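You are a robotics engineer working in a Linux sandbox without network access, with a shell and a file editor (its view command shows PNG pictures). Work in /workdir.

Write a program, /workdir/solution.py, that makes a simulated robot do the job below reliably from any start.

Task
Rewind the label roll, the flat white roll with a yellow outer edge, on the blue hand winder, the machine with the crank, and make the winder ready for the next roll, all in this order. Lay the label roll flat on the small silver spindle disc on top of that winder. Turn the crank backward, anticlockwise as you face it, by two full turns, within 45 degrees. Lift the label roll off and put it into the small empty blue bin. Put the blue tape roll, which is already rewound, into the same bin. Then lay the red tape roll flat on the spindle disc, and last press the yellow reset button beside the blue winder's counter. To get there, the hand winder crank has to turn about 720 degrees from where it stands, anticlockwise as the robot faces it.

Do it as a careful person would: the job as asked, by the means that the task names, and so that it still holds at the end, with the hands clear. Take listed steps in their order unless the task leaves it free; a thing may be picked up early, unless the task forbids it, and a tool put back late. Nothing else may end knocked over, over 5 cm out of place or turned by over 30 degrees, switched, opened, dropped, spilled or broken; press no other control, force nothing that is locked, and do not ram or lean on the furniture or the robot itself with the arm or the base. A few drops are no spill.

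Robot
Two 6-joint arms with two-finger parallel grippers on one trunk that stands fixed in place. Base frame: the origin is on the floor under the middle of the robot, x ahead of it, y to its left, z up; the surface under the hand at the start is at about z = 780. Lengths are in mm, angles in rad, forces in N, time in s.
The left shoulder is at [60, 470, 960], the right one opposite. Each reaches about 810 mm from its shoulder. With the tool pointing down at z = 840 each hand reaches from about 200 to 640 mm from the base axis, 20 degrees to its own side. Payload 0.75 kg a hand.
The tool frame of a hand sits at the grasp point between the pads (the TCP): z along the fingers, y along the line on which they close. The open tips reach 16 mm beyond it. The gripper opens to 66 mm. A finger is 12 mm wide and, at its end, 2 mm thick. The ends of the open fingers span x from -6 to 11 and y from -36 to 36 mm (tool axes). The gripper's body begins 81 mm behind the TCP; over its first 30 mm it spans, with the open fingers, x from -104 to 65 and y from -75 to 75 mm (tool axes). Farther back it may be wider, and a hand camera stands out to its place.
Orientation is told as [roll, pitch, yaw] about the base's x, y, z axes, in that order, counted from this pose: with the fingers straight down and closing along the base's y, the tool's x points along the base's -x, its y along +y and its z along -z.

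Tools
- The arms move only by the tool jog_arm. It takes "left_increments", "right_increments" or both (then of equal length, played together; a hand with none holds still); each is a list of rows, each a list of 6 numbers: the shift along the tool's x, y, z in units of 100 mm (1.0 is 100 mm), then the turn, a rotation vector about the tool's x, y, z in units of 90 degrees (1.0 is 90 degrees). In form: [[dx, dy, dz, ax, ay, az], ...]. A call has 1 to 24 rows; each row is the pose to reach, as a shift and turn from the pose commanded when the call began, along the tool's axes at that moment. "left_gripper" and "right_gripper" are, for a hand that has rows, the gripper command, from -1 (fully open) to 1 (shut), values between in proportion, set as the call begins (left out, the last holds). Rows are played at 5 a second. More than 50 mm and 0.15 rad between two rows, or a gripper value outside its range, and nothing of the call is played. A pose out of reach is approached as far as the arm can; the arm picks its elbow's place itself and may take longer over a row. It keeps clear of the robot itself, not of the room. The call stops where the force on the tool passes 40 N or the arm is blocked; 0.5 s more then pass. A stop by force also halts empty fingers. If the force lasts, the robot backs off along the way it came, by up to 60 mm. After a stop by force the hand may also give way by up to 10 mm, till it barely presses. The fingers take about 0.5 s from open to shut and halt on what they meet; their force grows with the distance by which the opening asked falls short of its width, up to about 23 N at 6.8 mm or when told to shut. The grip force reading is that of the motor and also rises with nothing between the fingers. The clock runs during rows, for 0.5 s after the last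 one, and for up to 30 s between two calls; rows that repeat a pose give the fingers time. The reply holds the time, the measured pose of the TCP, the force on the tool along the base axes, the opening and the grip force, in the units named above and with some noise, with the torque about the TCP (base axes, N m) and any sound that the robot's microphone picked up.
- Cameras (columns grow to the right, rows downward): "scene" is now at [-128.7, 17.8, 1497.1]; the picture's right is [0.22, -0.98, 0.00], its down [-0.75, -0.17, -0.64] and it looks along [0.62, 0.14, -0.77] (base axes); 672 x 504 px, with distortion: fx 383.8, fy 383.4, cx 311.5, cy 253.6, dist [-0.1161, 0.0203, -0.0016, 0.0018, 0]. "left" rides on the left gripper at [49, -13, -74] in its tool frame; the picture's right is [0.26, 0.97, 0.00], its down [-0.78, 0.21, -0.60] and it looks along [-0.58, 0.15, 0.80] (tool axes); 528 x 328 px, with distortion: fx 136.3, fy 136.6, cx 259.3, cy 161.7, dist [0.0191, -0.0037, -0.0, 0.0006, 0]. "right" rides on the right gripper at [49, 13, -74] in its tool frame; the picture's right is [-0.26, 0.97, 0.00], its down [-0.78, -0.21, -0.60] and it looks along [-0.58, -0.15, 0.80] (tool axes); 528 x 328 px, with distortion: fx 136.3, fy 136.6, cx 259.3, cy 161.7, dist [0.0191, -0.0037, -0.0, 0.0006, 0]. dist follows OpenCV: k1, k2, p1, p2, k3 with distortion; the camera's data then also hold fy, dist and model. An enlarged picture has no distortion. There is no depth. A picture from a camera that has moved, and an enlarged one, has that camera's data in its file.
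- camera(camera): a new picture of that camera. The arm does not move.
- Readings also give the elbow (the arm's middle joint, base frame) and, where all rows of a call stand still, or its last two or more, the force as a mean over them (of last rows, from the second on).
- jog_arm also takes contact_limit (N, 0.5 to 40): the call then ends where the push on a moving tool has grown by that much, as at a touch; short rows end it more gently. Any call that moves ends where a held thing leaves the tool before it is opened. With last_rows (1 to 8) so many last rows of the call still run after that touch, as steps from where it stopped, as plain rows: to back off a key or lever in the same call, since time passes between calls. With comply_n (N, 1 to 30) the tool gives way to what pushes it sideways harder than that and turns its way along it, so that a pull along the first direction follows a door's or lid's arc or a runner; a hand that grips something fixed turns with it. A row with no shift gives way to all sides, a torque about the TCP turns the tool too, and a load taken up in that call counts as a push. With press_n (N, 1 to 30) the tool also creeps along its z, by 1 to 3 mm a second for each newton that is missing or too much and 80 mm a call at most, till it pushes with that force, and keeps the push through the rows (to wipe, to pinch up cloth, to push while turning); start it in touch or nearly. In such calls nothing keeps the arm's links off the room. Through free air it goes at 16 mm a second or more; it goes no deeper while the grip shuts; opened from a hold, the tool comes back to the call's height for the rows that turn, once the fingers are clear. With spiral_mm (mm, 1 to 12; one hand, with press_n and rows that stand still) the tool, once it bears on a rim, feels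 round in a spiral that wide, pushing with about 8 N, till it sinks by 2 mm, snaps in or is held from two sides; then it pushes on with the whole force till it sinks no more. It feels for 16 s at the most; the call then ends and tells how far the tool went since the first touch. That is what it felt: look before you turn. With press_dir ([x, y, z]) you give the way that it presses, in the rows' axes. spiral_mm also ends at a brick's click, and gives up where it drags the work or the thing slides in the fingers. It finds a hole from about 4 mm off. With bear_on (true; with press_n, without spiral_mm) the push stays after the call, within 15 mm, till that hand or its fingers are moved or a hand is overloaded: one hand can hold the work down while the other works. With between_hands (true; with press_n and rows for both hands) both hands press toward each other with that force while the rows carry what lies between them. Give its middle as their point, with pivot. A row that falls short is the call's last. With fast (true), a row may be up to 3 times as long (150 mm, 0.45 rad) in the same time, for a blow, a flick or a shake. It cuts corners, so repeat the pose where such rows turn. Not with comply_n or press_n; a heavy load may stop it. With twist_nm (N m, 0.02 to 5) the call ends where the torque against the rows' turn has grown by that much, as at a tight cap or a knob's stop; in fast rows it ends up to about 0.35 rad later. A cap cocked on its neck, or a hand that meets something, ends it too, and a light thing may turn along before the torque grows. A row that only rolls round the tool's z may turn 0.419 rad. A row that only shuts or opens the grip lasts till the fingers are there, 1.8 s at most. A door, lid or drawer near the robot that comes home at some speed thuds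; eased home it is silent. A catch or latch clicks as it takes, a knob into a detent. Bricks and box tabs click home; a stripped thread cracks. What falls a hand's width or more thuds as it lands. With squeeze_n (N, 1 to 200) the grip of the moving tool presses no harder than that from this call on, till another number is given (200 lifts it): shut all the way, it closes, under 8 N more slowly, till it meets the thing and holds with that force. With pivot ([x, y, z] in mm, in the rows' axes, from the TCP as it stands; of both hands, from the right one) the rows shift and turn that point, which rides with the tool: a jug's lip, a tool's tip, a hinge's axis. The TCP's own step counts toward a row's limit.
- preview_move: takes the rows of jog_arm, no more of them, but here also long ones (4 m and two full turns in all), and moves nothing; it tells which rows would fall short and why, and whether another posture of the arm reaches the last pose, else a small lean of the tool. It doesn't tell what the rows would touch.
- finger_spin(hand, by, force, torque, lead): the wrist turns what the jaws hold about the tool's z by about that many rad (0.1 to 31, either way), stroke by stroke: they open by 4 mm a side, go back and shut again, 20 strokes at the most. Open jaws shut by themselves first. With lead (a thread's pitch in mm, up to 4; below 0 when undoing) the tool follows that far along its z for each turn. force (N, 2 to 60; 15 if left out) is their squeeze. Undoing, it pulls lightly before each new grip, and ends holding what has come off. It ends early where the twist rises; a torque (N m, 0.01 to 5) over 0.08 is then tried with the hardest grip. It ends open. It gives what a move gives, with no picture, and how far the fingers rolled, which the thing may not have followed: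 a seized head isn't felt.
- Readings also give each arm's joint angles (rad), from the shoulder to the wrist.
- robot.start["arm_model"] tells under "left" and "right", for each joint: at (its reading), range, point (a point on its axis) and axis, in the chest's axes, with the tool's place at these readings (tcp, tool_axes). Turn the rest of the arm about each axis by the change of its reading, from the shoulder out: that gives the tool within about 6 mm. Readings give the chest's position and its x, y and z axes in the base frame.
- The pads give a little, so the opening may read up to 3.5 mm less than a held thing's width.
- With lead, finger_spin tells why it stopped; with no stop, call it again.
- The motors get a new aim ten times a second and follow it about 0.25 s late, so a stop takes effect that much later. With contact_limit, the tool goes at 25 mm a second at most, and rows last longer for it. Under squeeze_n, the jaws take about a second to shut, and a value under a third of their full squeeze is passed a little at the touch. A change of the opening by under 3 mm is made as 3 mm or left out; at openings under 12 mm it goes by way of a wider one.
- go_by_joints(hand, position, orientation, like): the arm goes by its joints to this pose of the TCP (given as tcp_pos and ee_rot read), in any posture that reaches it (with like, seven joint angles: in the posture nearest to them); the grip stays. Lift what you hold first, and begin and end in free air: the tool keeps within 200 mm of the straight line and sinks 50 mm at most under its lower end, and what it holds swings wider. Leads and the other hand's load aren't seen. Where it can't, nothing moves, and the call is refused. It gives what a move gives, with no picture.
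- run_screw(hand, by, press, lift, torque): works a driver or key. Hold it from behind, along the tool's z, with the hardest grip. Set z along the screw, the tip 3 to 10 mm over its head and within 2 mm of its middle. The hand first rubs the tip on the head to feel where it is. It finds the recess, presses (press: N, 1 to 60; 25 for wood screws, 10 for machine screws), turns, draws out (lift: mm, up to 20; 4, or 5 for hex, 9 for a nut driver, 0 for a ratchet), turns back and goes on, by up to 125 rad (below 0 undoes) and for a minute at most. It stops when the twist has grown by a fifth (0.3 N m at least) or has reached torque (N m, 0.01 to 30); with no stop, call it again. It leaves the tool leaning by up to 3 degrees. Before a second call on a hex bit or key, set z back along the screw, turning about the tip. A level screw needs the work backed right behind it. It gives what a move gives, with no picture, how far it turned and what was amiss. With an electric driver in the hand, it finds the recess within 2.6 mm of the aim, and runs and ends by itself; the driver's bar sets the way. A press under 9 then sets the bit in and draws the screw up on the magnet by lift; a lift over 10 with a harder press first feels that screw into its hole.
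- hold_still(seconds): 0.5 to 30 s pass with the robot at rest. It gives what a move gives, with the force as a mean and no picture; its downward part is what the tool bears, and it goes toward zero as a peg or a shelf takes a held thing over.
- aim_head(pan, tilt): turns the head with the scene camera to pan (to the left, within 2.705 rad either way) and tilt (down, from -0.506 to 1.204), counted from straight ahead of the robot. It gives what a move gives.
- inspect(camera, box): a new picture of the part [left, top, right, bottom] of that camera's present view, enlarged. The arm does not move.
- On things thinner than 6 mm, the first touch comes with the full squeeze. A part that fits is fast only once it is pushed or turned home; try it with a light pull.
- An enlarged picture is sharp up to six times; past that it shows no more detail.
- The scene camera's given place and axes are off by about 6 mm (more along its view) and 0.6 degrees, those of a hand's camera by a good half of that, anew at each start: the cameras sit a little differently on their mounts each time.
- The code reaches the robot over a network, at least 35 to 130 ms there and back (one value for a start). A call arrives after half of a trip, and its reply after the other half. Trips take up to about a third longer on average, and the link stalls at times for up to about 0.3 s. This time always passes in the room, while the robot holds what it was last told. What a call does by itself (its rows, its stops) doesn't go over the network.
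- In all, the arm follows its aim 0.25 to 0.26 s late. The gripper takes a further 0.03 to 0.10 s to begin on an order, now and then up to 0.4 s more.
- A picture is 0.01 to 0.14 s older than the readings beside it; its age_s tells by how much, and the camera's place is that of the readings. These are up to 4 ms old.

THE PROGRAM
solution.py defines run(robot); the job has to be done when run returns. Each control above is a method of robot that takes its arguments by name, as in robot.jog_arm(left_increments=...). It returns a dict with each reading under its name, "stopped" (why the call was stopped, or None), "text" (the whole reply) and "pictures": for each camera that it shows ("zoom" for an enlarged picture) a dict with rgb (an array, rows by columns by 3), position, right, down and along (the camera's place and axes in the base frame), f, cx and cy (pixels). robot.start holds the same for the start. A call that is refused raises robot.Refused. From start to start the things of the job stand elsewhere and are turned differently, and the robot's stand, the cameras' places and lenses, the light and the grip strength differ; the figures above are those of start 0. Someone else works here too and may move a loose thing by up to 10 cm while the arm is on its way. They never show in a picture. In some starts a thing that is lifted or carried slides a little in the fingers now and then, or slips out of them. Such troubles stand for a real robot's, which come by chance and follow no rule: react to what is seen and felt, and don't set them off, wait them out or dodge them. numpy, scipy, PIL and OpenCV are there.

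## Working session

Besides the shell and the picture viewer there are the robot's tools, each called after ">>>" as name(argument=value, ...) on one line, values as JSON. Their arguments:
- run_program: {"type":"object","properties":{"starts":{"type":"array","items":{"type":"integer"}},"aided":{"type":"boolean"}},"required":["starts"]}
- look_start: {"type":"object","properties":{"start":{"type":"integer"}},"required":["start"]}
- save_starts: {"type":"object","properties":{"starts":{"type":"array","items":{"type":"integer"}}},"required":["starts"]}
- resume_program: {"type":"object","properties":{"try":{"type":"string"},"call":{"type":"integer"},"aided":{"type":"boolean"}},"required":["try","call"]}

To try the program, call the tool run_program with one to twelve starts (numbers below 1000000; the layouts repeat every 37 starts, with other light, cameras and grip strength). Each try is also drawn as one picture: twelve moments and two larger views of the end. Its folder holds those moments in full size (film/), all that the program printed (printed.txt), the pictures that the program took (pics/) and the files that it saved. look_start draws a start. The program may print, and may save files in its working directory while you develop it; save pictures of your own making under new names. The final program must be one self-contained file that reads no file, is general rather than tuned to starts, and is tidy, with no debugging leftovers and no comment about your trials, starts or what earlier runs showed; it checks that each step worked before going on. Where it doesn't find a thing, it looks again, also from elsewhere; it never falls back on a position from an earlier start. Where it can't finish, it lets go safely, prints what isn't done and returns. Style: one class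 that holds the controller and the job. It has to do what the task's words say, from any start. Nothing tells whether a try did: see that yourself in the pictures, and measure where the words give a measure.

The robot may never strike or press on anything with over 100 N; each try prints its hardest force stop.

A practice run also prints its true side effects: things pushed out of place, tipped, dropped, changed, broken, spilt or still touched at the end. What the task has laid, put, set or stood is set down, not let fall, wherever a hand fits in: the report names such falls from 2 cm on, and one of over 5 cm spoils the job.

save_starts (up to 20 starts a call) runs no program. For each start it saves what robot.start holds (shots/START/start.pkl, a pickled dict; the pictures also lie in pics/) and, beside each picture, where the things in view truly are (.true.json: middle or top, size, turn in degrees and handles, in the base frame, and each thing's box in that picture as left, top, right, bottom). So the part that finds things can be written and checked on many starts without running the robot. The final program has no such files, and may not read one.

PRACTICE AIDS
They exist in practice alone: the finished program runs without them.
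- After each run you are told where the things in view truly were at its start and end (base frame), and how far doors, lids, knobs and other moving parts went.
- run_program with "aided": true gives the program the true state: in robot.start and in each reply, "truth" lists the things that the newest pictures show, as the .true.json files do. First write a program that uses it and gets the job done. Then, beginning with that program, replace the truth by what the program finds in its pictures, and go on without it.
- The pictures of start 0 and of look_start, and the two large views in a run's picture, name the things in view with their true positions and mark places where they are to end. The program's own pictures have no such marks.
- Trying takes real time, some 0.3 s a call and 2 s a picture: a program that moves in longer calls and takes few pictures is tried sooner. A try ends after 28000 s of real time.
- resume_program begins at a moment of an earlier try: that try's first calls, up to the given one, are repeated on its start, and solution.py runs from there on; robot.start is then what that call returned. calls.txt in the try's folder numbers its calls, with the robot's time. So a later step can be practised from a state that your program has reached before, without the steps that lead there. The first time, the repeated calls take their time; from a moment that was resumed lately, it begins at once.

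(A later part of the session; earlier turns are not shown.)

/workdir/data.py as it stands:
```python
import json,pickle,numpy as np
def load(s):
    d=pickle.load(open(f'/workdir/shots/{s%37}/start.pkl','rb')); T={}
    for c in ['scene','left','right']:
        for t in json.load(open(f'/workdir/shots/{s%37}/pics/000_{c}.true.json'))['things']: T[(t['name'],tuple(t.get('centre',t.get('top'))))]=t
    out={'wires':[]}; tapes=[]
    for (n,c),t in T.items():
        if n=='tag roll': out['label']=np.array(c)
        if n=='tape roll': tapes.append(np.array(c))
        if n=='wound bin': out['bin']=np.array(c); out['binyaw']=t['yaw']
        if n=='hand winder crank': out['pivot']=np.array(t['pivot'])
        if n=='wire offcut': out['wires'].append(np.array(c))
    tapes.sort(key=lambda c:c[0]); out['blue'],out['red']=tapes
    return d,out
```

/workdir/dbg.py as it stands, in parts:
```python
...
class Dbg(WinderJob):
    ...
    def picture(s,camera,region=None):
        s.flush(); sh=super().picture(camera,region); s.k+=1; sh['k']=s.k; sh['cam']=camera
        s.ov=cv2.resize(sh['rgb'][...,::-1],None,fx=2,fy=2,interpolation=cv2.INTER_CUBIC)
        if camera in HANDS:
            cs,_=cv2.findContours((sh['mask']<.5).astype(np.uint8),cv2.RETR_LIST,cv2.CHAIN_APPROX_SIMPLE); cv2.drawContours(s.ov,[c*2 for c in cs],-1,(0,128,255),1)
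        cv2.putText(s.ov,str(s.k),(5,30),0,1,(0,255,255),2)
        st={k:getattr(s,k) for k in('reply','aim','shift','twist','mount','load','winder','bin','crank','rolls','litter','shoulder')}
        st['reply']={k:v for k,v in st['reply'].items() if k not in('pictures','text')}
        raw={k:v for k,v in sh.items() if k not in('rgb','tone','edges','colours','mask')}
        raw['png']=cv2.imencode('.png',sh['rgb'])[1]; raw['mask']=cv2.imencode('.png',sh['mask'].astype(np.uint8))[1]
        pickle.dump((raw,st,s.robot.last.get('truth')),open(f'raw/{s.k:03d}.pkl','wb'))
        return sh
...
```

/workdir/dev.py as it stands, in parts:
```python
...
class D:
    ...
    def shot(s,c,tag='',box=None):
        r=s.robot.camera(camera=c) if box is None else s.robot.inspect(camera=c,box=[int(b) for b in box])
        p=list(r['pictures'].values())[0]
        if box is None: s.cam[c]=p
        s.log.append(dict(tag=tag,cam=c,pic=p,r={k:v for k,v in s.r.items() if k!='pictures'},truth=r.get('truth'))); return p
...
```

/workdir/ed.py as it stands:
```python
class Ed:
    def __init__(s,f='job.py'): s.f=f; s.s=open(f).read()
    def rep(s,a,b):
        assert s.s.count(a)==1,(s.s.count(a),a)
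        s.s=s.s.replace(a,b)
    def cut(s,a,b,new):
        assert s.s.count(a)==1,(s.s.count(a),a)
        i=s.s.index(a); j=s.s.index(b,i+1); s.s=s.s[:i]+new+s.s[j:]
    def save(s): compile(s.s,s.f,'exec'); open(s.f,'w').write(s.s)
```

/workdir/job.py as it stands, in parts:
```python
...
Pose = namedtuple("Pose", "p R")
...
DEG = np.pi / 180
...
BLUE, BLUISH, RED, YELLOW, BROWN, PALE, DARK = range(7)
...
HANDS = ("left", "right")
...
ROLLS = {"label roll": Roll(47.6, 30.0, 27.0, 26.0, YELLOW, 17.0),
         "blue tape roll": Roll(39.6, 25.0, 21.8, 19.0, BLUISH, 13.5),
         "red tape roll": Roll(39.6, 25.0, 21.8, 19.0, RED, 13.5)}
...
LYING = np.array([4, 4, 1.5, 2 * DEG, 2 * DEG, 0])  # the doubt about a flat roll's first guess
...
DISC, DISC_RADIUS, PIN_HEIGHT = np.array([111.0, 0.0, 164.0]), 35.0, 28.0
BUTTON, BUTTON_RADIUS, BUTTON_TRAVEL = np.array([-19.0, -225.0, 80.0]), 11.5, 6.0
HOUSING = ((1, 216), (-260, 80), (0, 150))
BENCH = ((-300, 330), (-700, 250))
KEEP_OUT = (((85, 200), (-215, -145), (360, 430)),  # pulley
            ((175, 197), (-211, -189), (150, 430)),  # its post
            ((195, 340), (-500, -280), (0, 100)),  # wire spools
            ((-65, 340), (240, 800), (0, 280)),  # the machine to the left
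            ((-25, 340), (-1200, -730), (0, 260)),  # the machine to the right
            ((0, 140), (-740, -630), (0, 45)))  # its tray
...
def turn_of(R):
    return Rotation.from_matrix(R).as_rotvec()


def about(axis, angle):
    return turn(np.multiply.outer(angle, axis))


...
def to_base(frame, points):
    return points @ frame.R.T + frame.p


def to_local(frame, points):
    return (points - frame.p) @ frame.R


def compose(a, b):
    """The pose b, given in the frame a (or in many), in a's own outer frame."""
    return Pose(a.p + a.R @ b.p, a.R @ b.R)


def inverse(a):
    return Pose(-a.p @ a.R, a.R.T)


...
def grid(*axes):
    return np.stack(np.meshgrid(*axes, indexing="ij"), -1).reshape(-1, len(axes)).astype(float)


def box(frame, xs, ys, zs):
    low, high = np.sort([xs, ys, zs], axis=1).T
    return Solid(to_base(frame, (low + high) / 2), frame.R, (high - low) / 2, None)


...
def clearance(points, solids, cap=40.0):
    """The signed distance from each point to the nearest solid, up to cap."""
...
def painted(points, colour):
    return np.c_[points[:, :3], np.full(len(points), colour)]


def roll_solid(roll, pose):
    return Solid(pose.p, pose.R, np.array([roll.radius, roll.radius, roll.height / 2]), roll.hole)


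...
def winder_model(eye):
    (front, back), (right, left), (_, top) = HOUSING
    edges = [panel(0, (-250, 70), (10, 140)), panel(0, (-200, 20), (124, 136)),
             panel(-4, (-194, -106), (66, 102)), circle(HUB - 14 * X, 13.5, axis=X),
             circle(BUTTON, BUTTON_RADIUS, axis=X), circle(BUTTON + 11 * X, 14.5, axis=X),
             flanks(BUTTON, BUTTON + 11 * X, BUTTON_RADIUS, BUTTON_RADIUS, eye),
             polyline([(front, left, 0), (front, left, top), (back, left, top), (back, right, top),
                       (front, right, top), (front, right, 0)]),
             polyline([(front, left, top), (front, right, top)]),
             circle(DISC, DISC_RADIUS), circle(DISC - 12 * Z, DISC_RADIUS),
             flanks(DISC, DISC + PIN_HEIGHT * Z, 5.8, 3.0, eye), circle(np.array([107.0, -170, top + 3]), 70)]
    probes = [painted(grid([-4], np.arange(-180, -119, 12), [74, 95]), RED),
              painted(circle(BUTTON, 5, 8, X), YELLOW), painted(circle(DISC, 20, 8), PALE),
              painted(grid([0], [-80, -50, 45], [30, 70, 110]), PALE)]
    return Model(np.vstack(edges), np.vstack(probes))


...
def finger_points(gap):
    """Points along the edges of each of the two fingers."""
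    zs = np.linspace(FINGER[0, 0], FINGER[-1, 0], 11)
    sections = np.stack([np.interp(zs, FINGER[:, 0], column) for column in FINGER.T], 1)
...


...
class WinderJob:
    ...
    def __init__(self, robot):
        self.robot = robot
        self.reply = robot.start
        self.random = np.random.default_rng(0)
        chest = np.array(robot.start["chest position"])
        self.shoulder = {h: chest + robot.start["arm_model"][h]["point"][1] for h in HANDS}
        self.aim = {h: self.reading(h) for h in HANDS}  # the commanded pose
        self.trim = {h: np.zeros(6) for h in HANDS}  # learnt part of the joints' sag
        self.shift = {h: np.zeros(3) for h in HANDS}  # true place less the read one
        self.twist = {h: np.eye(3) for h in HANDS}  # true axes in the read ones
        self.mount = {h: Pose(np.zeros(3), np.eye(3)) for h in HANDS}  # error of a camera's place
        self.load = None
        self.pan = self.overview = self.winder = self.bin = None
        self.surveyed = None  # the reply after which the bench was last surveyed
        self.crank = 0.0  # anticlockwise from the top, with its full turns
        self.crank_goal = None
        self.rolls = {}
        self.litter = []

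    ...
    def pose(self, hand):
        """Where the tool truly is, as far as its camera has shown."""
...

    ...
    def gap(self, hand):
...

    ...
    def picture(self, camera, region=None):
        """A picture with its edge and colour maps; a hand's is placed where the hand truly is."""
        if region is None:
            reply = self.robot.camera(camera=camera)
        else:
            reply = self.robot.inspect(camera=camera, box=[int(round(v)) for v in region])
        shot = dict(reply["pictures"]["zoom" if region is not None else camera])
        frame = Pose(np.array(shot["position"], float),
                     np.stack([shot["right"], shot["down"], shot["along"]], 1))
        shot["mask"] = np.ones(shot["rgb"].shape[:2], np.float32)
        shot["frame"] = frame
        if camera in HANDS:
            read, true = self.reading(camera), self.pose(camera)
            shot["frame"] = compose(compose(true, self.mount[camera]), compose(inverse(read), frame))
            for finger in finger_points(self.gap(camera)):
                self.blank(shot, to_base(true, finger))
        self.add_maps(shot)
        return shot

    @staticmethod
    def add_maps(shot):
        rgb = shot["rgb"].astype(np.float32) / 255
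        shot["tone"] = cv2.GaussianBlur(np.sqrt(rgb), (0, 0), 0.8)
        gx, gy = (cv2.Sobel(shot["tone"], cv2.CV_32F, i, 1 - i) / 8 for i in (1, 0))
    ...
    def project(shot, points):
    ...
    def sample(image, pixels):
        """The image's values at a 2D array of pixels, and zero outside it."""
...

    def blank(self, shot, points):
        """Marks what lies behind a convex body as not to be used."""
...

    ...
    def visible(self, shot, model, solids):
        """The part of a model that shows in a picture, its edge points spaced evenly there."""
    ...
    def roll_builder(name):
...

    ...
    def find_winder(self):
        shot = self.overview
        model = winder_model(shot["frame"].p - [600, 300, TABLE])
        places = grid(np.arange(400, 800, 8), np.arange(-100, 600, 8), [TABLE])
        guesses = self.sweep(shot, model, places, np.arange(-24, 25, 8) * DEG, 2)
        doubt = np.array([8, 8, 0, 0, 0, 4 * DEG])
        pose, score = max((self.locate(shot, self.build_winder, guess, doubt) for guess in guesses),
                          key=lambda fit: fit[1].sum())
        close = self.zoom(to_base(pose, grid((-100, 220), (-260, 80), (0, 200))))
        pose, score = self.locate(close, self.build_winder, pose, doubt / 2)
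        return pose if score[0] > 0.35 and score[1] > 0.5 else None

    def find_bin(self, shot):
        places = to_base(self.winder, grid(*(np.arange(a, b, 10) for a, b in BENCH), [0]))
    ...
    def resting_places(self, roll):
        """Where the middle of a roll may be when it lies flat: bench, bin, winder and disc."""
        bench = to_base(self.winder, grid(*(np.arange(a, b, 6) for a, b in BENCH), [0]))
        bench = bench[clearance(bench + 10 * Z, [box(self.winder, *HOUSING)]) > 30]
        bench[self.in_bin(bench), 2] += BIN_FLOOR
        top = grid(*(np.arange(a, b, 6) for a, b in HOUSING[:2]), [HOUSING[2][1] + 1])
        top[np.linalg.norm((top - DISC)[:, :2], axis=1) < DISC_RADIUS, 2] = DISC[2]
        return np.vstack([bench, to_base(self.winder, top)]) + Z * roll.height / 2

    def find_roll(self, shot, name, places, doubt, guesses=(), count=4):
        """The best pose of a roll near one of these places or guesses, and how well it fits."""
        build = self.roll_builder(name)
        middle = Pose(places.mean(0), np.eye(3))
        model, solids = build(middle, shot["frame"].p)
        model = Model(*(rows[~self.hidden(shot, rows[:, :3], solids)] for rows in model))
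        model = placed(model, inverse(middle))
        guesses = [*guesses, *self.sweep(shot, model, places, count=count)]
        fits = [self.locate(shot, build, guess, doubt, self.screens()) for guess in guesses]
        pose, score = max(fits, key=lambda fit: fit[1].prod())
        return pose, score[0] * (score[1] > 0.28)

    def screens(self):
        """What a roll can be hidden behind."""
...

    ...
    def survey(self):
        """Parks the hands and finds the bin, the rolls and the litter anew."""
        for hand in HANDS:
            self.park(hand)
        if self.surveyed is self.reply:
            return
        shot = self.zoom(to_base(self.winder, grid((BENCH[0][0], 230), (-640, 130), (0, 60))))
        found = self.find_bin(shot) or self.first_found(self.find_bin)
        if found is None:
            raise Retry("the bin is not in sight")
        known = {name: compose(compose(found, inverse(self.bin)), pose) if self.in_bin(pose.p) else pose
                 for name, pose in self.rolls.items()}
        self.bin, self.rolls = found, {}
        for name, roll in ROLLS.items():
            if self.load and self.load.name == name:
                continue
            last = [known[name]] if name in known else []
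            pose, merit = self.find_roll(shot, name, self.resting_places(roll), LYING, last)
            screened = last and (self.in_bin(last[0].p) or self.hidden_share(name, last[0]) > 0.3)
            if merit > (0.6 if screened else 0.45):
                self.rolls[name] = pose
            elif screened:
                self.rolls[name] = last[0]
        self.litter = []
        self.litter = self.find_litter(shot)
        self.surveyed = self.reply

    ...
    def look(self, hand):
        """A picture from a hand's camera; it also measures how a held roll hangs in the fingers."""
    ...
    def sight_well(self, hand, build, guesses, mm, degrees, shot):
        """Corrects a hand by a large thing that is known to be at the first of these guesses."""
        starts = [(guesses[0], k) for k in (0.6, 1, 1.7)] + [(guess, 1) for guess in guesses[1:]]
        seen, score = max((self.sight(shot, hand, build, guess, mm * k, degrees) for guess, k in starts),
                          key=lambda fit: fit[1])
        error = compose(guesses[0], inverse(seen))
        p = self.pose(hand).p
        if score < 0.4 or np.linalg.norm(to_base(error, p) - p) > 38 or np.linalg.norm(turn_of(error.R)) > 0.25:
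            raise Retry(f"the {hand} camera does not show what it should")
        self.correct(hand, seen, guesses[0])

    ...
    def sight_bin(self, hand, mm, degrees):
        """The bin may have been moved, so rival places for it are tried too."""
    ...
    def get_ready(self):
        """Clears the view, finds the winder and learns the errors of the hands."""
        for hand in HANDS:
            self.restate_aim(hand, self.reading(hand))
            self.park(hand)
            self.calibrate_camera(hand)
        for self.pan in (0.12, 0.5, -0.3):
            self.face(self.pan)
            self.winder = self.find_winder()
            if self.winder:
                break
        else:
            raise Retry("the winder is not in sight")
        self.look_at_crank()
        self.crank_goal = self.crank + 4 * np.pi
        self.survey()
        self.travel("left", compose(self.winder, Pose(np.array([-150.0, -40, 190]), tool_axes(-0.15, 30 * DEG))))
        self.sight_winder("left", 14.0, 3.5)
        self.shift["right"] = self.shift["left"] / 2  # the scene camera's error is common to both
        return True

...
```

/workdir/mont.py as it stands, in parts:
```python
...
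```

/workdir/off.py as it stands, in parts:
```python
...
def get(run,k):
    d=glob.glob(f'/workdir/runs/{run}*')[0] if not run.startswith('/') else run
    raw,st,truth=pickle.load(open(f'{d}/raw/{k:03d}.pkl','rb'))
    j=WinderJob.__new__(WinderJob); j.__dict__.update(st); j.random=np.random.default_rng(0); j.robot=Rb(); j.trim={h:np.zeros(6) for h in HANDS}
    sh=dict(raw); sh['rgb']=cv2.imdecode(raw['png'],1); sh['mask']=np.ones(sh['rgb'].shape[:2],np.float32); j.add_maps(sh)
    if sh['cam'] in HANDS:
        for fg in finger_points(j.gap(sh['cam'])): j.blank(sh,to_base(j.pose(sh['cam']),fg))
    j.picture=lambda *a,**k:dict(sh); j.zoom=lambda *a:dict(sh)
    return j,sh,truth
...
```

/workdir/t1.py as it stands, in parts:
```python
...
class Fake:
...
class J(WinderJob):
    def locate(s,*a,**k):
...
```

```bash
cd /workdir; cat > t6.py <<'E'
from t1 import *
for s,n in ((24,'blue tape roll'),(30,'blue tape roll'),(29,'red tape roll'),(3,'red tape roll'),(28,'red tape roll'),(36,'red tape roll')):
    d,T=load(s); j=J(Fake(d)); j.fits=[]; j.overview=sh=j.picture('scene'); j.winder=j.find_winder(); j.bin=j.find_bin(sh); j.fits=[]
    t=T[n.split()[0]]
    j.find_roll(sh,n,j.resting_places(ROLLS[n]),LYING,[Pose(t+(j.winder.p-T['pivot'])*[1,1,0],np.eye(3))],count=6)
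    print(s,t)
    for p,sc in j.fits: print('   ',p.p.round(),to_local(j.winder,p.p).round(),sc)
E
python3 t6.py
```

```text
24 [556. -79. 789.]
    [540. -82. 789.] [ -19. -367.    9.] [0.73 0.15]
    [ 611. -126.  789.] [  52. -411.    9.] [0.37 0.61]
    [387.  50. 790.] [-172. -236.   10.] [0.52 0.38]
    [ 663. -127.  790.] [ 104. -413.   10.] [0.38 0.44]
    [540. -82. 789.] [ -19. -367.    9.] [0.73 0.15]
    [817. -12. 789.] [ 258. -297.    9.] [0.16 0.56]
    [352.  42. 791.] [-207. -244.   11.] [0.46 0.19]
30 [533.   7. 789.]
    [532.  10. 789.] [ -47. -333.    9.] [0.68 0.57]
    [531.  10. 789.] [ -48. -333.    9.] [0.69 0.58]
    [830. -95. 789.] [ 250. -440.    9.] [0.34 0.77]
    [353. 113. 789.] [-226. -229.    9.] [0.62 0.34]
    [829.  45. 789.] [ 250. -299.    9.] [0.33 0.7 ]
    [563. -96. 789.] [ -17. -439.    9.] [0.81 0.17]
    [877. 437. 789.] [300.  92.   9.] [0. 0.]
29 [ 673. -115.  789.]
    [ 684. -109.  789.] [  95. -455.    9.] [0.85 0.9 ]
    [ 683. -109.  790.] [  94. -455.   10.] [0.85 0.91]
    [ 845. -114.  789.] [ 256. -461.    9.] [0.32 0.77]
    [313.  53. 789.] [-275. -291.    9.] [0.63 0.37]
    [ 893. -118.  789.] [ 304. -465.    9.] [0.13 0.92]
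    [889.   6. 790.] [ 300. -341.   10.] [0.13 0.83]
    [529. -91. 789.] [ -60. -436.    9.] [0.59 0.16]
3 [ 646. -106.  789.]
    [ 648. -117.  788.] [  66. -448.    8.] [0.69 0.87]
    [ 646. -116.  789.] [  65. -447.    9.] [0.7  0.87]
    [364.  81. 789.] [-219. -252.    9.] [0.6  0.35]
    [904.  32. 789.] [ 321. -297.    9.] [0.1  0.57]
    [534. -57. 790.] [ -48. -389.   10.] [0.68 0.16]
    [869. -77. 789.] [ 287. -407.    9.] [0.14 0.53]
    [741. 286. 941.] [157. -44. 161.] [0.43 0.16]
28 [ 659. -108.  789.]
    [ 652. -113.  789.] [  82. -443.    9.] [0.88 0.91]
    [ 651. -113.  790.] [  81. -443.   10.] [0.88 0.92]
    [854. -83. 789.] [ 284. -413.    9.] [0.35 0.95]
    [359.  78. 789.] [-212. -252.    9.] [0.58 0.31]
    [894.  37. 789.] [ 323. -293.    9.] [0.04 0.83]
    [536.  10. 790.] [ -34. -320.   10.] [0.75 0.16]
    [847.  35. 790.] [ 277. -295.   10.] [0.24 0.3 ]
36 [609. -83. 789.]
    [638. -73. 789.] [  24. -431.    9.] [0.77 0.71]
    [637. -74. 790.] [  24. -431.   10.] [0.77 0.71]
    [ 855. -122.  790.] [ 241. -483.   10.] [0.34 0.7 ]
    [322.  71. 790.] [-288. -282.   10.] [0.56 0.33]
    [557.  69. 790.] [ -54. -287.   10.] [0.76 0.17]
    [853.  11. 790.] [ 241. -350.   10.] [0.21 0.38]
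    [941. -42. 790.] [ 329. -405.   10.] [0.43 0.14]
```

```bash
cd /workdir; cat > t6.py <<'E'
from t1 import *
for s in (24,30,31,33,34,3,26,1):
    d,T=load(s); j=J(Fake(d)); j.fits=[]; j.overview=sh=j.picture('scene'); j.winder=j.find_winder(); j.bin=j.find_bin(sh); j.fits=[]
    o=f'{s} '
    for n in ('blue tape roll','red tape roll'):
        t=T[n.split()[0]]
        p,sc=j.locate(sh,j.roll_builder(n),Pose(t+(j.winder.p-T['pivot'])*[1,1,0],np.eye(3)),2*LYING,j.screens())
        m,so=j.roll_builder(n)(p,sh['frame'].p); m=j.visible(sh,m,so+j.screens())
        for sel in (m.probes[:,3]==BROWN,(m.probes[:,3]!=BROWN)&(m.probes[:,2]>p.p[2]+7),(m.probes[:,3]!=BROWN)&(m.probes[:,2]<p.p[2]+7)):
            o+=str(np.median(j.sample(sh['rgb'],j.project(sh,m.probes[sel,:3])[None])[0],0).astype(int)) if sel.any() else '[]'
        o+=' | '
    w=j.sample(sh['rgb'],j.project(sh,to_base(j.winder,grid([0],[-80,-50,45],[30,70,110])))[None])[0]
    print(o,np.median(w,0).astype(int))
E
python3 t6.py
```

```text
24 [22 21 26][186 218 255][  6  27 100] | [27 20 19][184 110 132][53 22 37] |  [135 154 171]
30 [35 33 35][183 203 244][10 34 99] | [36 25 19][214 177 188][65 29 45] |  [142 154 158]
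31 [20 13  7][173 185 216][ 3 20 66] | [24 14  8][217 178 183][ 58  63 121] |  [127 132 132]
33 [36 29 27][ 89 130 200][ 14  46 115] | [46 29 21][196 136 141][73 22 33] |  [132 140 142]
34 [24 19 18][ 72 100 154][ 4 27 83] | [25 15 10][167 109 113][87 16 26] |  [139 145 144]
3 [20 15 14][179 183 204][46 52 85] | [40 25 19][150  60  63][64 15 22] |  [168 169 163]
26 [39 26 19][204 197 217][ 50  70 134] | [46 26 15][221 121 120][92 18 27] |  [155 145 138]
1 [48 36 23][141 156 200][ 9 34 96] | [37 25 13][181  97  96][141  21  30] |  [201 201 192]
```

```bash
cd /workdir; cat > t6.py <<'E'
from t1 import *
for s in range(0,37,2):
    d,T=load(s); j=J(Fake(d)); j.fits=[]; o=f'{s} '
    sh=j.picture('left'); W=Pose(T['pivot']-[0,0,85.],np.eye(3))
    g=np.median(sh['rgb'][sh['mask']==0],0); 
    p,sc=j.locate(sh,j.build_winder,W,np.array([12,12,12,.06,.06,.06]))
    w=np.median(j.sample(sh['rgb'],j.project(sh,to_base(p,grid([0],[-80,-60,-50,45],[30,50,70,110])))[None])[0],0)
    print(s,g,(g+5)/(g[1]+5),w,(w+5)/(w[1]+5),sc)
E
python3 t6.py
```

```text
0 [44. 45. 43.] [0.98 1.   0.96] [148.5 153.  145.5] [0.97 1.   0.95] [0.71 0.96]
2 [69. 66. 65.] [1.04 1.   0.99] [184.  183.  176.5] [1.01 1.   0.97] [0.73 0.87]
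4 [54. 63. 72.] [0.87 1.   1.13] [168.  179.5 187.5] [0.94 1.   1.04] [0.67 0.89]
6 [59. 61. 65.] [0.97 1.   1.06] [170.5 175.5 178.5] [0.97 1.   1.02] [0.68 0.9 ]
8 [47. 50. 50.] [0.95 1.   1.  ] [154.  152.5 148.5] [1.01 1.   0.97] [0.71 0.91]
10 [44. 50. 52.] [0.89 1.   1.04] [146.  158.5 159.5] [0.92 1.   1.01] [0.76 0.89]
12 [61. 66. 65.] [0.93 1.   0.99] [187.  191.5 185. ] [0.98 1.   0.97] [0.7  0.92]
14 [50. 43. 38.] [1.15 1.   0.9 ] [178.5 151.  134. ] [1.18 1.   0.89] [0.71 0.57]
16 [65. 66. 63.] [0.99 1.   0.96] [191.5 191.5 183.5] [1.   1.   0.96] [0.69 0.96]
18 [71. 75. 73.] [0.95 1.   0.97] [202.5 206.5 200.5] [0.98 1.   0.97] [0.73 0.85]
20 [69. 65. 63.] [1.06 1.   0.97] [184.5 180.5 174. ] [1.02 1.   0.96] [0.7  0.89]
22 [59. 63. 60.] [0.94 1.   0.96] [170.5 169.5 163. ] [1.01 1.   0.96] [0.69 0.95]
24 [52. 56. 65.] [0.93 1.   1.15] [154.  159.  166.5] [0.97 1.   1.05] [0.68 0.72]
26 [50. 51. 51.] [0.98 1.   1.  ] [141.5 145.5 144. ] [0.97 1.   0.99] [0.67 0.83]
28 [49. 53. 52.] [0.93 1.   0.98] [158.5 160.5 154.5] [0.99 1.   0.96] [0.74 0.96]
30 [46. 49. 50.] [0.94 1.   1.02] [150.5 156.  156. ] [0.97 1.   1.  ] [0.66 0.89]
32 [69. 72. 75.] [0.96 1.   1.04] [174. 176. 175.] [0.99 1.   0.99] [0.71 0.75]
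34 [43. 49. 52.] [0.89 1.   1.06] [157.  164.  164.5] [0.96 1.   1.  ] [0.69 0.97]
36 [60. 62. 61.] [0.97 1.   0.99] [177.  175.5 167.5] [1.01 1.   0.96] [0.73 0.96]
```

```bash
cd /workdir; cat > e1.py <<'E'
from ed import Ed
e=Ed()
e.rep('''HOUSING = (''','''BARE_PANEL = ((0,), (-80, -50, 45), (30, 70, 110))
HOUSING = (''')
e.rep("painted(grid([0], [-80, -50, 45], [30, 70, 110]), PALE)","painted(grid(*BARE_PANEL), PALE)")
e.rep('''        self.load = None
        self.pan =''','''        self.white = np.ones(3)  # the colour in which the scene camera shows the winder's panel
        self.load = None
        self.pan =''')
e.rep('''        shot["frame"] = frame
''','''        shot["frame"], white = frame, self.white
''')
e.rep('''        self.add_maps(shot)
        return shot

    @staticmethod
    def add_maps(shot):
        rgb = shot["rgb"].astype(np.float32) / 255
''','''            white = np.median(shot["rgb"][shot["mask"] == 0], 0) + 10  # the fingers are grey
        self.add_maps(shot, white)
        return shot

    @staticmethod
    def add_maps(shot, white):
        rgb = (shot["rgb"] * (white.mean() / white / 255)).astype(np.float32)
''')
e.rep('''        return pose if score[0] > 0.35 and score[1] > 0.5 else None

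    def find_bin''','''        if score[0] < 0.35 or score[1] < 0.4:
            return None
        pixels = self.project(close, to_base(pose, grid(*BARE_PANEL)))
        self.white = np.median(self.sample(close["rgb"], pixels[None])[0], 0) + 10
        return pose

    def find_bin''')
e.rep('''        top[np.linalg.norm((top - DISC)[:, :2], axis=1) < DISC_RADIUS, 2] = DISC[2]
        return np.vstack([bench, to_base(self.winder, top)]) + Z * roll.height / 2
''','''        top[np.linalg.norm((top - DISC)[:, :2], axis=1) < DISC_RADIUS, 2] = DISC[2]
        places = np.vstack([bench, to_base(self.winder, top)]) + Z * roll.height / 2
        taken = [roll_solid(ROLLS[name], pose)._replace(bore=0.0) for name, pose in self.rolls.items()]
        return places[clearance(places, taken + [box(self.winder, *b) for b in KEEP_OUT]) > 10]
''')
e.rep("return pose, score[0] * (score[1] > 0.28)","return pose, score[0] * (score[1] > 0.3)")
e.save()
d=Ed('off.py'); d.cut("; j.add_maps(sh)","    j.picture","""
    j.overview=getattr(j,'overview',sh); white=getattr(j,'white',np.ones(3))
    if sh['cam'] in HANDS:
        for fg in finger_points(j.gap(sh['cam'])): j.blank(sh,to_base(j.pose(sh['cam']),fg))
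        white=np.median(sh['rgb'][sh['mask']==0],0)+10
    j.add_maps(sh,white)
"""); d.save()
d=Ed('dbg.py'); d.rep("'litter','shoulder')","'litter','shoulder','white','trim','pan','crank_goal')"); d.save()
d=Ed('t1.py'); d.rep("    j.bin=j.find_bin(sh)\n","    sh=j.picture('scene'); j.bin=j.find_bin(sh)\n"); d.rep("        far=[","        j.rolls[n]=p; far=["); d.save()
E
python3 e1.py; OMP_NUM_THREADS=1 python3 t1.py
```

```text
0 l  3 0.82 0.82 (0.00) b  3 0.69 0.89 (0.39) r  3 0.85 0.87 (0.00) 
1 l 10 0.92 0.87 (0.00) b 10 0.80 0.98 (0.44) r 10 0.87 1.00 (0.00) 
2 l  5 0.82 0.85 (0.00) b  6 0.77 0.91 (0.27) r  6 0.87 0.96 (0.37) 
3 l  5 0.86 0.79 (0.00) b  9 0.68 0.73 (0.22) r 10 0.70 0.85 (0.00) 
4 l 12 0.89 0.86 (0.00) b 17 0.78 0.90 (0.23) r 19 0.83 0.99 (0.00) 
5 l  2 0.74 0.85 (0.00) b  4 0.66 0.88 (0.40) r  4 0.79 0.89 (0.00) 
6 l 14 0.80 0.81 (0.00) b 16 0.78 0.84 (0.34) r 15 0.88 0.98 (0.00) 
7 l 12 0.76 0.80 (0.00) b 16 0.66 0.83 (0.17) r 18 0.85 0.84 (0.00) 
8 l 20 0.82 0.80 (0.00) b 20 0.81 0.84 (0.42) r 20 0.64 0.85 (0.00) 
9 l  4 0.86 0.86 (0.00) b  1 0.59 0.82 (0.09) r  2 0.82 0.98 (0.00) 
10 l  9 0.79 0.81 (0.00) b 12 0.75 0.81 (0.29) r 13 0.89 0.97 (0.00) 
11 l  7 0.82 0.86 (0.00) b  6 0.68 0.90 (0.46) r  6 0.78 0.74 (0.00) 
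12 l  9 0.90 0.88 (0.00) b  7 0.75 0.92 (0.30) r  6 0.83 0.89 (0.00) 
13 l  7 0.76 0.88 (0.00) b  9 0.74 0.87 (0.32) r 11 0.86 0.97 (0.00) 
14 l  6 0.78 0.81 (0.00) b  5 0.77 0.93 (0.37) r 10 0.85 0.94 (0.00) 
15 l  5 0.85 0.79 (0.00) b  4 0.71 0.86 (0.35) r  3 0.89 0.99 (0.00) 
16 l 15 0.82 0.86 (0.00) b 17 0.71 0.85 (0.40) r 21 0.85 0.85 (0.00) 
17 l  7 0.82 0.87 (0.00) b  9 0.81 0.92 (0.39) r 11 0.88 0.99 (0.00) 
18 l 13 0.76 0.76 (0.00) b 13 0.78 0.89 (0.27) r 13 0.87 0.93 (0.00) 
19 l  5 0.82 0.87 (0.00) b  7 0.61 0.85 (0.24) r 10 0.88 0.95 (0.00) 
20 l  1 0.71 0.87 (0.00) b  2 0.64 0.85 (0.35) r  2 0.74 0.96 (0.00) 
21 l  4 0.87 0.81 (0.00) b  6 0.71 0.86 (0.45) r  7 0.85 0.84 (0.00) 
22 l  6 0.88 0.88 (0.00) b  3 0.65 0.89 (0.24) r  1 0.82 0.99 (0.00) 
23 l 15 0.83 0.81 (0.00) b 17 0.74 0.89 (0.22) r 19 0.89 0.98 (0.00) 
24 l 14 0.79 0.79 (0.00) b 16 0.73 0.36 (0.38) r 19 0.63 0.70 (0.00) 
25 l 10 0.85 0.85 (0.00) b 11 0.68 0.81 (0.27) r 12 0.75 0.92 (0.00) 
26 l 17 0.81 0.82 (0.00) b 25 0.61 0.86 (0.24) r 29 0.85 0.98 (0.00) 
27 l 16 0.78 0.85 (0.48) b 22 0.68 0.88 (0.27) r 28 0.87 0.99 (0.00) 
28 l  8 0.80 0.81 (0.00) b  9 0.75 0.83 (0.23) r  9 0.88 0.90 (0.00) 
29 l 10 0.90 0.79 (0.00) b  9 0.62 0.79 (0.22) r 12 0.85 0.90 (0.00) 
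30 l  4 0.83 0.71 (0.00) b  3 0.69 0.74 (0.31) r  3 0.81 0.84 (0.00) 
31 l 18 0.82 0.84 (0.46) b 18 0.70 0.90 (0.27) r 17 0.66 0.48 (0.00) 
32 l  8 0.79 0.80 (0.00) b 11 0.70 0.85 (0.35) r 15 0.86 0.88 (0.00) 
33 l 10 0.75 0.77 (0.00) b  5 0.77 0.75 (0.15) r  7 0.85 0.97 (0.00) 
34 l  9 0.81 0.84 (0.00) b 14 0.76 0.73 (0.26) r 15 0.88 0.96 (0.00) 
35 l 10 0.80 0.84 (0.00) b  9 0.77 0.96 (0.23) r 10 0.91 1.00 (0.00) 
36 l 18 0.88 0.80 (0.00) b 27 0.75 0.95 (0.21) r 30 0.77 0.69 (0.00) 
```

```bash
cd /workdir; cat > e1.py <<'E'
from ed import Ed
e=Ed()
e.rep("if merit > (0.6 if screened else 0.45):","if merit > (0.6 if screened else 0.5):")
e.rep('self.shift["right"] = self.shift["left"] / 2  # the scene camera\'s error is common to both','self.shift["right"] = 0.7 * self.shift["left"]  # the scene camera\'s error is common to both')
e.rep('''        error = compose(guesses[0], inverse(seen))
        p = self.pose(hand).p
        if score < 0.4 or np.linalg.norm(to_base(error, p) - p) > 38 or np.linalg.norm(turn_of(error.R)) > 0.25:
''','''        error, p = compose(guesses[0], inverse(seen)), self.pose(hand).p
        shift, twist = np.linalg.norm([to_base(error, p) - p, turn_of(error.R)], axis=1)
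        if score < 0.4 or shift > 10 + 2.6 * mm or twist > 14 * DEG:
''')
e.save()
E
python3 e1.py; cat > t6.py <<'E'
from off import *
import time
rng=np.random.default_rng(1)
def one(a):
    s,k=a; rng=np.random.default_rng(k); o=f'{s}:{k} '
    j,sh,tr=get(f'011_start{s}',k); h=sh['cam']; j.look(h); j.look=lambda h:sh
    sh0,tw0,bin0=j.shift[h],j.twist[h],j.bin; t=time.time()
    j.sight_bin(h,11.,3.); ref=compose(inverse(j.bin),j.pose(h)); o+=f'{time.time()-t:.1f}s {(j.shift[h]-sh0).round()} '
    for i in range(14):
        a=rng.uniform(0,6.28) if i>5 else turn_of(bin0.R)[2]+np.pi*(i%2); d=rng.uniform(15,100)
        j.shift[h],j.twist[h]=sh0,tw0; j.bin=Pose(bin0.p+d*np.array([np.cos(a),np.sin(a),0]),about(Z,rng.uniform(-.2,.2)*(i>3))@bin0.R)
        try: j.sight_bin(h,11.,3.); e=np.linalg.norm(compose(inverse(j.bin),j.pose(h)).p-ref.p); o+=f'{d:.0f}:{e:.0f}{"!!" if e>8 else ""} '
        except Retry: o+=f'{d:.0f}:R '
    return o
from multiprocessing import Pool
for o in Pool(2).map(one,[(1,31),(1,38),(3,36),(3,43),(14,31),(14,43)]): print(o)
E
OMP_NUM_THREADS=1 python3 t6.py
```

```text
1:31 1.3s [-3. -3. -4.] 92:R 72:R 73:R 19:R 98:R 65:R 33:R 39:39!! 87:R 69:R 100:R 74:R 73:R 53:R 
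1:38 1.5s [ 4. -2. -3.] 56:R 76:R 94:R 86:R 52:R 26:R 72:R 49:R 86:R 69:R 65:R 44:R 38:R 24:1 
3:36 1.4s [-9. -0.  8.] 30:7 91:R 73:R 61:R 36:R 43:R 94:R 32:8!! 80:R 17:15!! 38:R 29:R 82:R 18:7 
3:43 1.4s [-12.   7.  -4.] 70:R 17:2 65:R 79:R 51:R 96:R 39:R 41:R 60:R 65:R 18:5 26:22!! 62:R 62:R 
14:31 1.5s [ 15. -18.   6.] 92:R 72:R 73:R 19:1 98:R 65:R 33:R 39:R 87:R 69:R 100:R 74:R 73:R 53:R 
14:43 1.4s [ 5.  7. -1.] 70:R 17:1 65:R 79:R 51:R 96:R 39:R 41:R 60:R 65:R 18:0 26:0 62:R 62:R 
```

```bash
cd /workdir; cat solution.py; python3 -c "import dbg"
```

```text
import sys
sys.path.insert(0,'/workdir')
from dbg import run
```

>>> run_program(starts=[4,9,16,24,25,26,27,29,30,31,34,36], aided=true)

```text
start 4: the program ran to its end; ended at 611 s after 398 calls; force stops 0; side effects: none; picture: runs/012_start4/film.png
truly, at the start (base frame, mm): tag roll middle [325.0, 120.0, 793.0], turned -171.0 degrees; hand winder spindle top [690.0, 390.0, 944.0], turned -90.0 degrees; hand winder crank middle [539.0, 390.0, 900.0], turned to -0.0 degrees (shut 0.0, open 360.0); wound bin middle [354.0, -65.0, 815.0], turned -180.0 degrees; tape roll middle [544.0, 76.0, 789.0], turned 57.0 degrees; tape roll middle [624.0, -53.0, 789.0], turned 84.0 degrees; hand winder reset button middle [566.0, 165.0, 860.0], slid to -0.0 (shut 0.0, open 6.0); wire offcut middle [349.0, 260.0, 784.0], turned -1.0 degrees; wire offcut middle [303.0, 395.0, 784.0], turned 58.0 degrees; wire offcut middle [434.0, 157.0, 784.0], turned -111.0 degrees; slot liner former power switch middle [564.0, -410.0, 842.0], turned to 0.0 degrees (shut 0.0, open 90.0); hand winder spindle middle [690.0, 390.0, 939.0], turned to -0.0 degrees (shut 0.0, open 360.0); slot liner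 former guard middle [688.0, -455.0, 978.0], turned to -0.0 degrees (shut 0.0, open 95.0)
truly, at the end (base frame, mm): tag roll middle [364.0, -95.0, 797.0], turned -103.0 degrees; hand winder spindle top [690.0, 390.0, 944.0], turned -17.0 degrees; hand winder crank middle [539.0, 383.0, 899.0], turned to -707.8 degrees (shut 0.0, open 360.0); wound bin middle [354.0, -65.0, 815.0], turned -180.0 degrees; tape roll middle [372.0, -27.0, 809.0], turned -16.0 degrees; tape roll middle [688.0, 384.0, 953.0], turned -71.0 degrees; hand winder reset button middle [566.0, 165.0, 860.0], slid to -0.0 (shut 0.0, open 6.0); wire offcut middle [303.0, 395.0, 784.0], turned 58.0 degrees; slot liner former power switch middle [564.0, -410.0, 842.0], turned to 0.0 degrees (shut 0.0, open 90.0); wire offcut middle [349.0, 260.0, 784.0], turned -1.0 degrees; coil winder start button middle [516.0, 760.0, 845.0], slid to -0.0 (shut 0.0, open 6.0); bobbin middle [386.0, 795.0, 800.0], turned 180.0 degrees; slot liner former guard middle [688.0, -455.0, 978.0], turned to -0.0 degrees (shut 0.0, open 95.0); hand winder spindle middle [690.0, 390.0, 939.0], turned to -4246.5 degrees (shut 0.0, open 360.0); slot liner former creasing roller middle [710.0, -450.0, 950.0], turned to 0.0 degrees (shut 0.0, open 360.0); coil winder reset button middle [516.0, 830.0, 845.0], slid to -0.0 (shut 0.0, open 6.0)
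truly, parts that move: hand winder crank turns from 0 (shut) to 360 (open) degrees: -0 at the start, -709 to 0.1 on the way, -707.8 at the end; hand winder reset button slides from 0 (shut) to 6 (open) mm: -0 at the start, -0 to 6 on the way, -0 at the end; slot liner former power switch turns from 0 (shut) to 90 (open) degrees: 0 at the start, 0 to 0 on the way, 0 at the end; hand winder spindle turns from 0 (shut) to 360 (open) degrees: -0 at the start, -4253.9 to 0.5 on the way, -4246.5 at the end; slot liner former guard turns from 0 (shut) to 95 (open) degrees: -0 at the start, -0 to -0 on the way, -0 at the end; coil winder start button slides from 0 (shut) to 6 (open) mm: -0 at the start, -0 to -0 on the way, -0 at the end; coil winder reset button slides from 0 (shut) to 6 (open) mm: -0 at the start, -0 to -0 on the way, -0 at the end; hand winder spindle turns from 0 (shut) to 360 (open) degrees: -0 at the start, -0 to -0 on the way, -0 at the end
A step went wrong: the left arm is too short for this way
The job is done.

start 9: the program ran to its end; ended at 561 s after 391 calls; force stops 1, the hardest at 40 N; side effects: none; picture: runs/012_start9/film.png
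truly, at the start (base frame, mm): tag roll middle [422.0, 46.0, 793.0], turned 95.0 degrees; hand winder spindle top [740.0, 290.0, 944.0], turned -90.0 degrees; hand winder crank middle [589.0, 290.0, 900.0], turned to -0.0 degrees (shut 0.0, open 360.0); wound bin middle [409.0, -118.0, 815.0], turned -99.0 degrees; tape roll middle [582.0, -75.0, 789.0], turned 175.0 degrees; tape roll middle [681.0, -194.0, 789.0], turned -113.0 degrees; hand winder reset button middle [616.0, 65.0, 860.0], slid to -0.0 (shut 0.0, open 6.0); wire offcut middle [445.0, 188.0, 784.0], turned -1.0 degrees; wire offcut middle [399.0, 323.0, 784.0], turned 58.0 degrees; wire offcut middle [530.0, 85.0, 784.0], turned -111.0 degrees
truly, at the end (base frame, mm): tag roll middle [473.0, -139.0, 797.0], turned 76.0 degrees; hand winder spindle top [740.0, 290.0, 944.0], turned -77.0 degrees; hand winder crank middle [589.0, 289.0, 900.0], turned to -717.8 degrees (shut 0.0, open 360.0); wound bin middle [423.0, -145.0, 815.0], turned -99.0 degrees; tape roll middle [391.0, -118.0, 793.0], turned 102.0 degrees; tape roll middle [734.0, 292.0, 953.0], turned -140.0 degrees; hand winder reset button middle [616.0, 65.0, 860.0], slid to -0.0 (shut 0.0, open 6.0); wire offcut middle [399.0, 323.0, 784.0], turned 58.0 degrees; bobbin middle [436.0, 695.0, 800.0], turned 180.0 degrees; slot liner former power switch middle [614.0, -510.0, 842.0], turned to 0.0 degrees (shut 0.0, open 90.0); coil winder start button middle [566.0, 660.0, 845.0], slid to -0.0 (shut 0.0, open 6.0); bobbin middle [428.0, 780.0, 800.0], turned -154.0 degrees; wire offcut middle [445.0, 188.0, 784.0], turned -1.0 degrees; slot liner former guard middle [738.0, -555.0, 978.0], turned to -0.0 degrees (shut 0.0, open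 95.0); bobbin middle [441.0, 865.0, 800.0], turned -143.0 degrees; slot liner former creasing roller middle [760.0, -550.0, 950.0], turned to 0.0 degrees (shut 0.0, open 360.0)
truly, parts that move: hand winder crank turns from 0 (shut) to 360 (open) degrees: -0 at the start, -717.8 to 2.3 on the way, -717.8 at the end; hand winder reset button slides from 0 (shut) to 6 (open) mm: -0 at the start, -0 to 6 on the way, -0 at the end; coil winder start button slides from 0 (shut) to 6 (open) mm: -0 at the start, -0 to -0 on the way, -0 at the end; coil winder reset button slides from 0 (shut) to 6 (open) mm: -0 at the start, -0 to -0 on the way, -0 at the end; slot liner former power switch turns from 0 (shut) to 90 (open) degrees: 0 at the start, 0 to 0 on the way, 0 at the end; slot liner former guard turns from 0 (shut) to 95 (open) degrees: -0 at the start, -0 to -0 on the way, -0 at the end; slot liner former creasing roller turns from 0 (shut) to 360 (open) degrees: 0 at the start, 0 to 0 on the way, 0 at the end; hand winder spindle turns from 0 (shut) to 360 (open) degrees: -0 at the start, -4306.7 to 13.8 on the way, -4306.7 at the end
A step went wrong: stopped in row 5 (right hand): the held thing left the tool; the commanded pose is now the measured one
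The job is done.

start 16: the program ran to its end; ended at 674 s after 416 calls; force stops 0; side effects: none; picture: runs/012_start16/film.png
truly, at the start (base frame, mm): tag roll middle [377.0, 125.0, 793.0], turned -22.0 degrees; hand winder spindle top [740.0, 390.0, 944.0], turned -90.0 degrees; hand winder crank middle [589.0, 390.0, 900.0], turned to -0.0 degrees (shut 0.0, open 360.0); wound bin middle [399.0, -86.0, 815.0], turned -93.0 degrees; tape roll middle [507.0, 56.0, 789.0], turned 98.0 degrees; tape roll middle [625.0, -69.0, 789.0], turned 110.0 degrees; hand winder reset button middle [616.0, 165.0, 860.0], slid to -0.0 (shut 0.0, open 6.0); wire offcut middle [344.0, 395.0, 784.0], turned 58.0 degrees; wire offcut middle [390.0, 260.0, 784.0], turned -1.0 degrees; wire offcut middle [475.0, 157.0, 784.0], turned -111.0 degrees; slot liner former power switch middle [614.0, -410.0, 842.0], turned to 0.0 degrees (shut 0.0, open 90.0)
truly, at the end (base frame, mm): tag roll middle [447.0, -84.0, 797.0], turned 95.0 degrees; hand winder spindle top [740.0, 390.0, 944.0], turned -49.0 degrees; hand winder crank middle [589.0, 386.0, 900.0], turned to -713.2 degrees (shut 0.0, open 360.0); wound bin middle [398.0, -86.0, 815.0], turned -93.0 degrees; tape roll middle [362.0, -66.0, 793.0], turned 121.0 degrees; tape roll middle [739.0, 394.0, 953.0], turned -170.0 degrees; hand winder reset button middle [616.0, 165.0, 860.0], slid to -0.0 (shut 0.0, open 6.0); wire offcut middle [344.0, 395.0, 784.0], turned 58.0 degrees; wire offcut middle [390.0, 260.0, 784.0], turned -1.0 degrees; slot liner former power switch middle [614.0, -410.0, 842.0], turned to 0.0 degrees (shut 0.0, open 90.0); slot liner former start button middle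 [616.0, -700.0, 848.0], slid to -0.0 (shut 0.0, open 6.0); bobbin middle [436.0, 795.0, 800.0], turned 180.0 degrees; slot liner former guard middle [738.0, -455.0, 978.0], turned to -0.0 degrees (shut 0.0, open 95.0); slot lining bench first drawer middle [517.0, -590.0, 627.0], slid to 0.0 (shut 0.0, open 340.0); wire offcut middle [475.0, 157.0, 784.0], turned -111.0 degrees; slot liner former creasing roller middle [760.0, -450.0, 950.0], turned to 0.0 degrees (shut 0.0, open 360.0)
truly, parts that move: hand winder crank turns from 0 (shut) to 360 (open) degrees: -0 at the start, -713.4 to -0 on the way, -713.2 at the end; hand winder reset button slides from 0 (shut) to 6 (open) mm: -0 at the start, -0 to -0 on the way, -0 at the end; slot liner former power switch turns from 0 (shut) to 90 (open) degrees: 0 at the start, 0 to 0 on the way, 0 at the end; coil winder start button slides from 0 (shut) to 6 (open) mm: -0 at the start, -0 to -0 on the way, -0 at the end; hand winder spindle turns from 0 (shut) to 360 (open) degrees: -0 at the start, -4280.3 to -0 on the way, -4279.1 at the end; coil winder reset button slides from 0 (shut) to 6 (open) mm: -0 at the start, -0 to -0 on the way, -0 at the end; slot liner former start button slides from 0 (shut) to 6 (open) mm: -0 at the start, -0 to -0 on the way, -0 at the end; slot liner former guard turns from 0 (shut) to 95 (open) degrees: -0 at the start, -0 to -0 on the way, -0 at the end
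A step went wrong: the left arm is too short for this way
A step went wrong: the left arm is too short for this way
A step went wrong: the left arm is too short for this way
A step went wrong: the left arm is too short for this way
A step went wrong: the left arm is too short for this way
A step went wrong: the left arm is too short for this way
A step went wrong: the left arm is too short for this way
A step went wrong: the left hand does not get where it should
A step went wrong: the left arm is too short for this way
A step went wrong: the left hand does not get where it should
Not done: lay the red tape roll on the disc; press the reset button.

start 24: the program ran to its end; ended at 672 s after 420 calls; force stops 2, the hardest at 40 N; side effects: none; picture: runs/012_start24/film.png
truly, at the start (base frame, mm): tag roll middle [389.0, 47.0, 793.0], turned -166.0 degrees; hand winder spindle top [690.0, 290.0, 944.0], turned -90.0 degrees; hand winder crank middle [539.0, 290.0, 900.0], turned to -0.0 degrees (shut 0.0, open 360.0); wound bin middle [417.0, -165.0, 815.0], turned 180.0 degrees; tape roll middle [556.0, -79.0, 789.0], turned -177.0 degrees; tape roll middle [663.0, -122.0, 789.0], turned 180.0 degrees; hand winder reset button middle [566.0, 65.0, 860.0], slid to -0.0 (shut 0.0, open 6.0); wire offcut middle [412.0, 160.0, 784.0], turned -1.0 degrees; wire offcut middle [366.0, 295.0, 784.0], turned 57.0 degrees; wire offcut middle [497.0, 57.0, 784.0], turned -111.0 degrees
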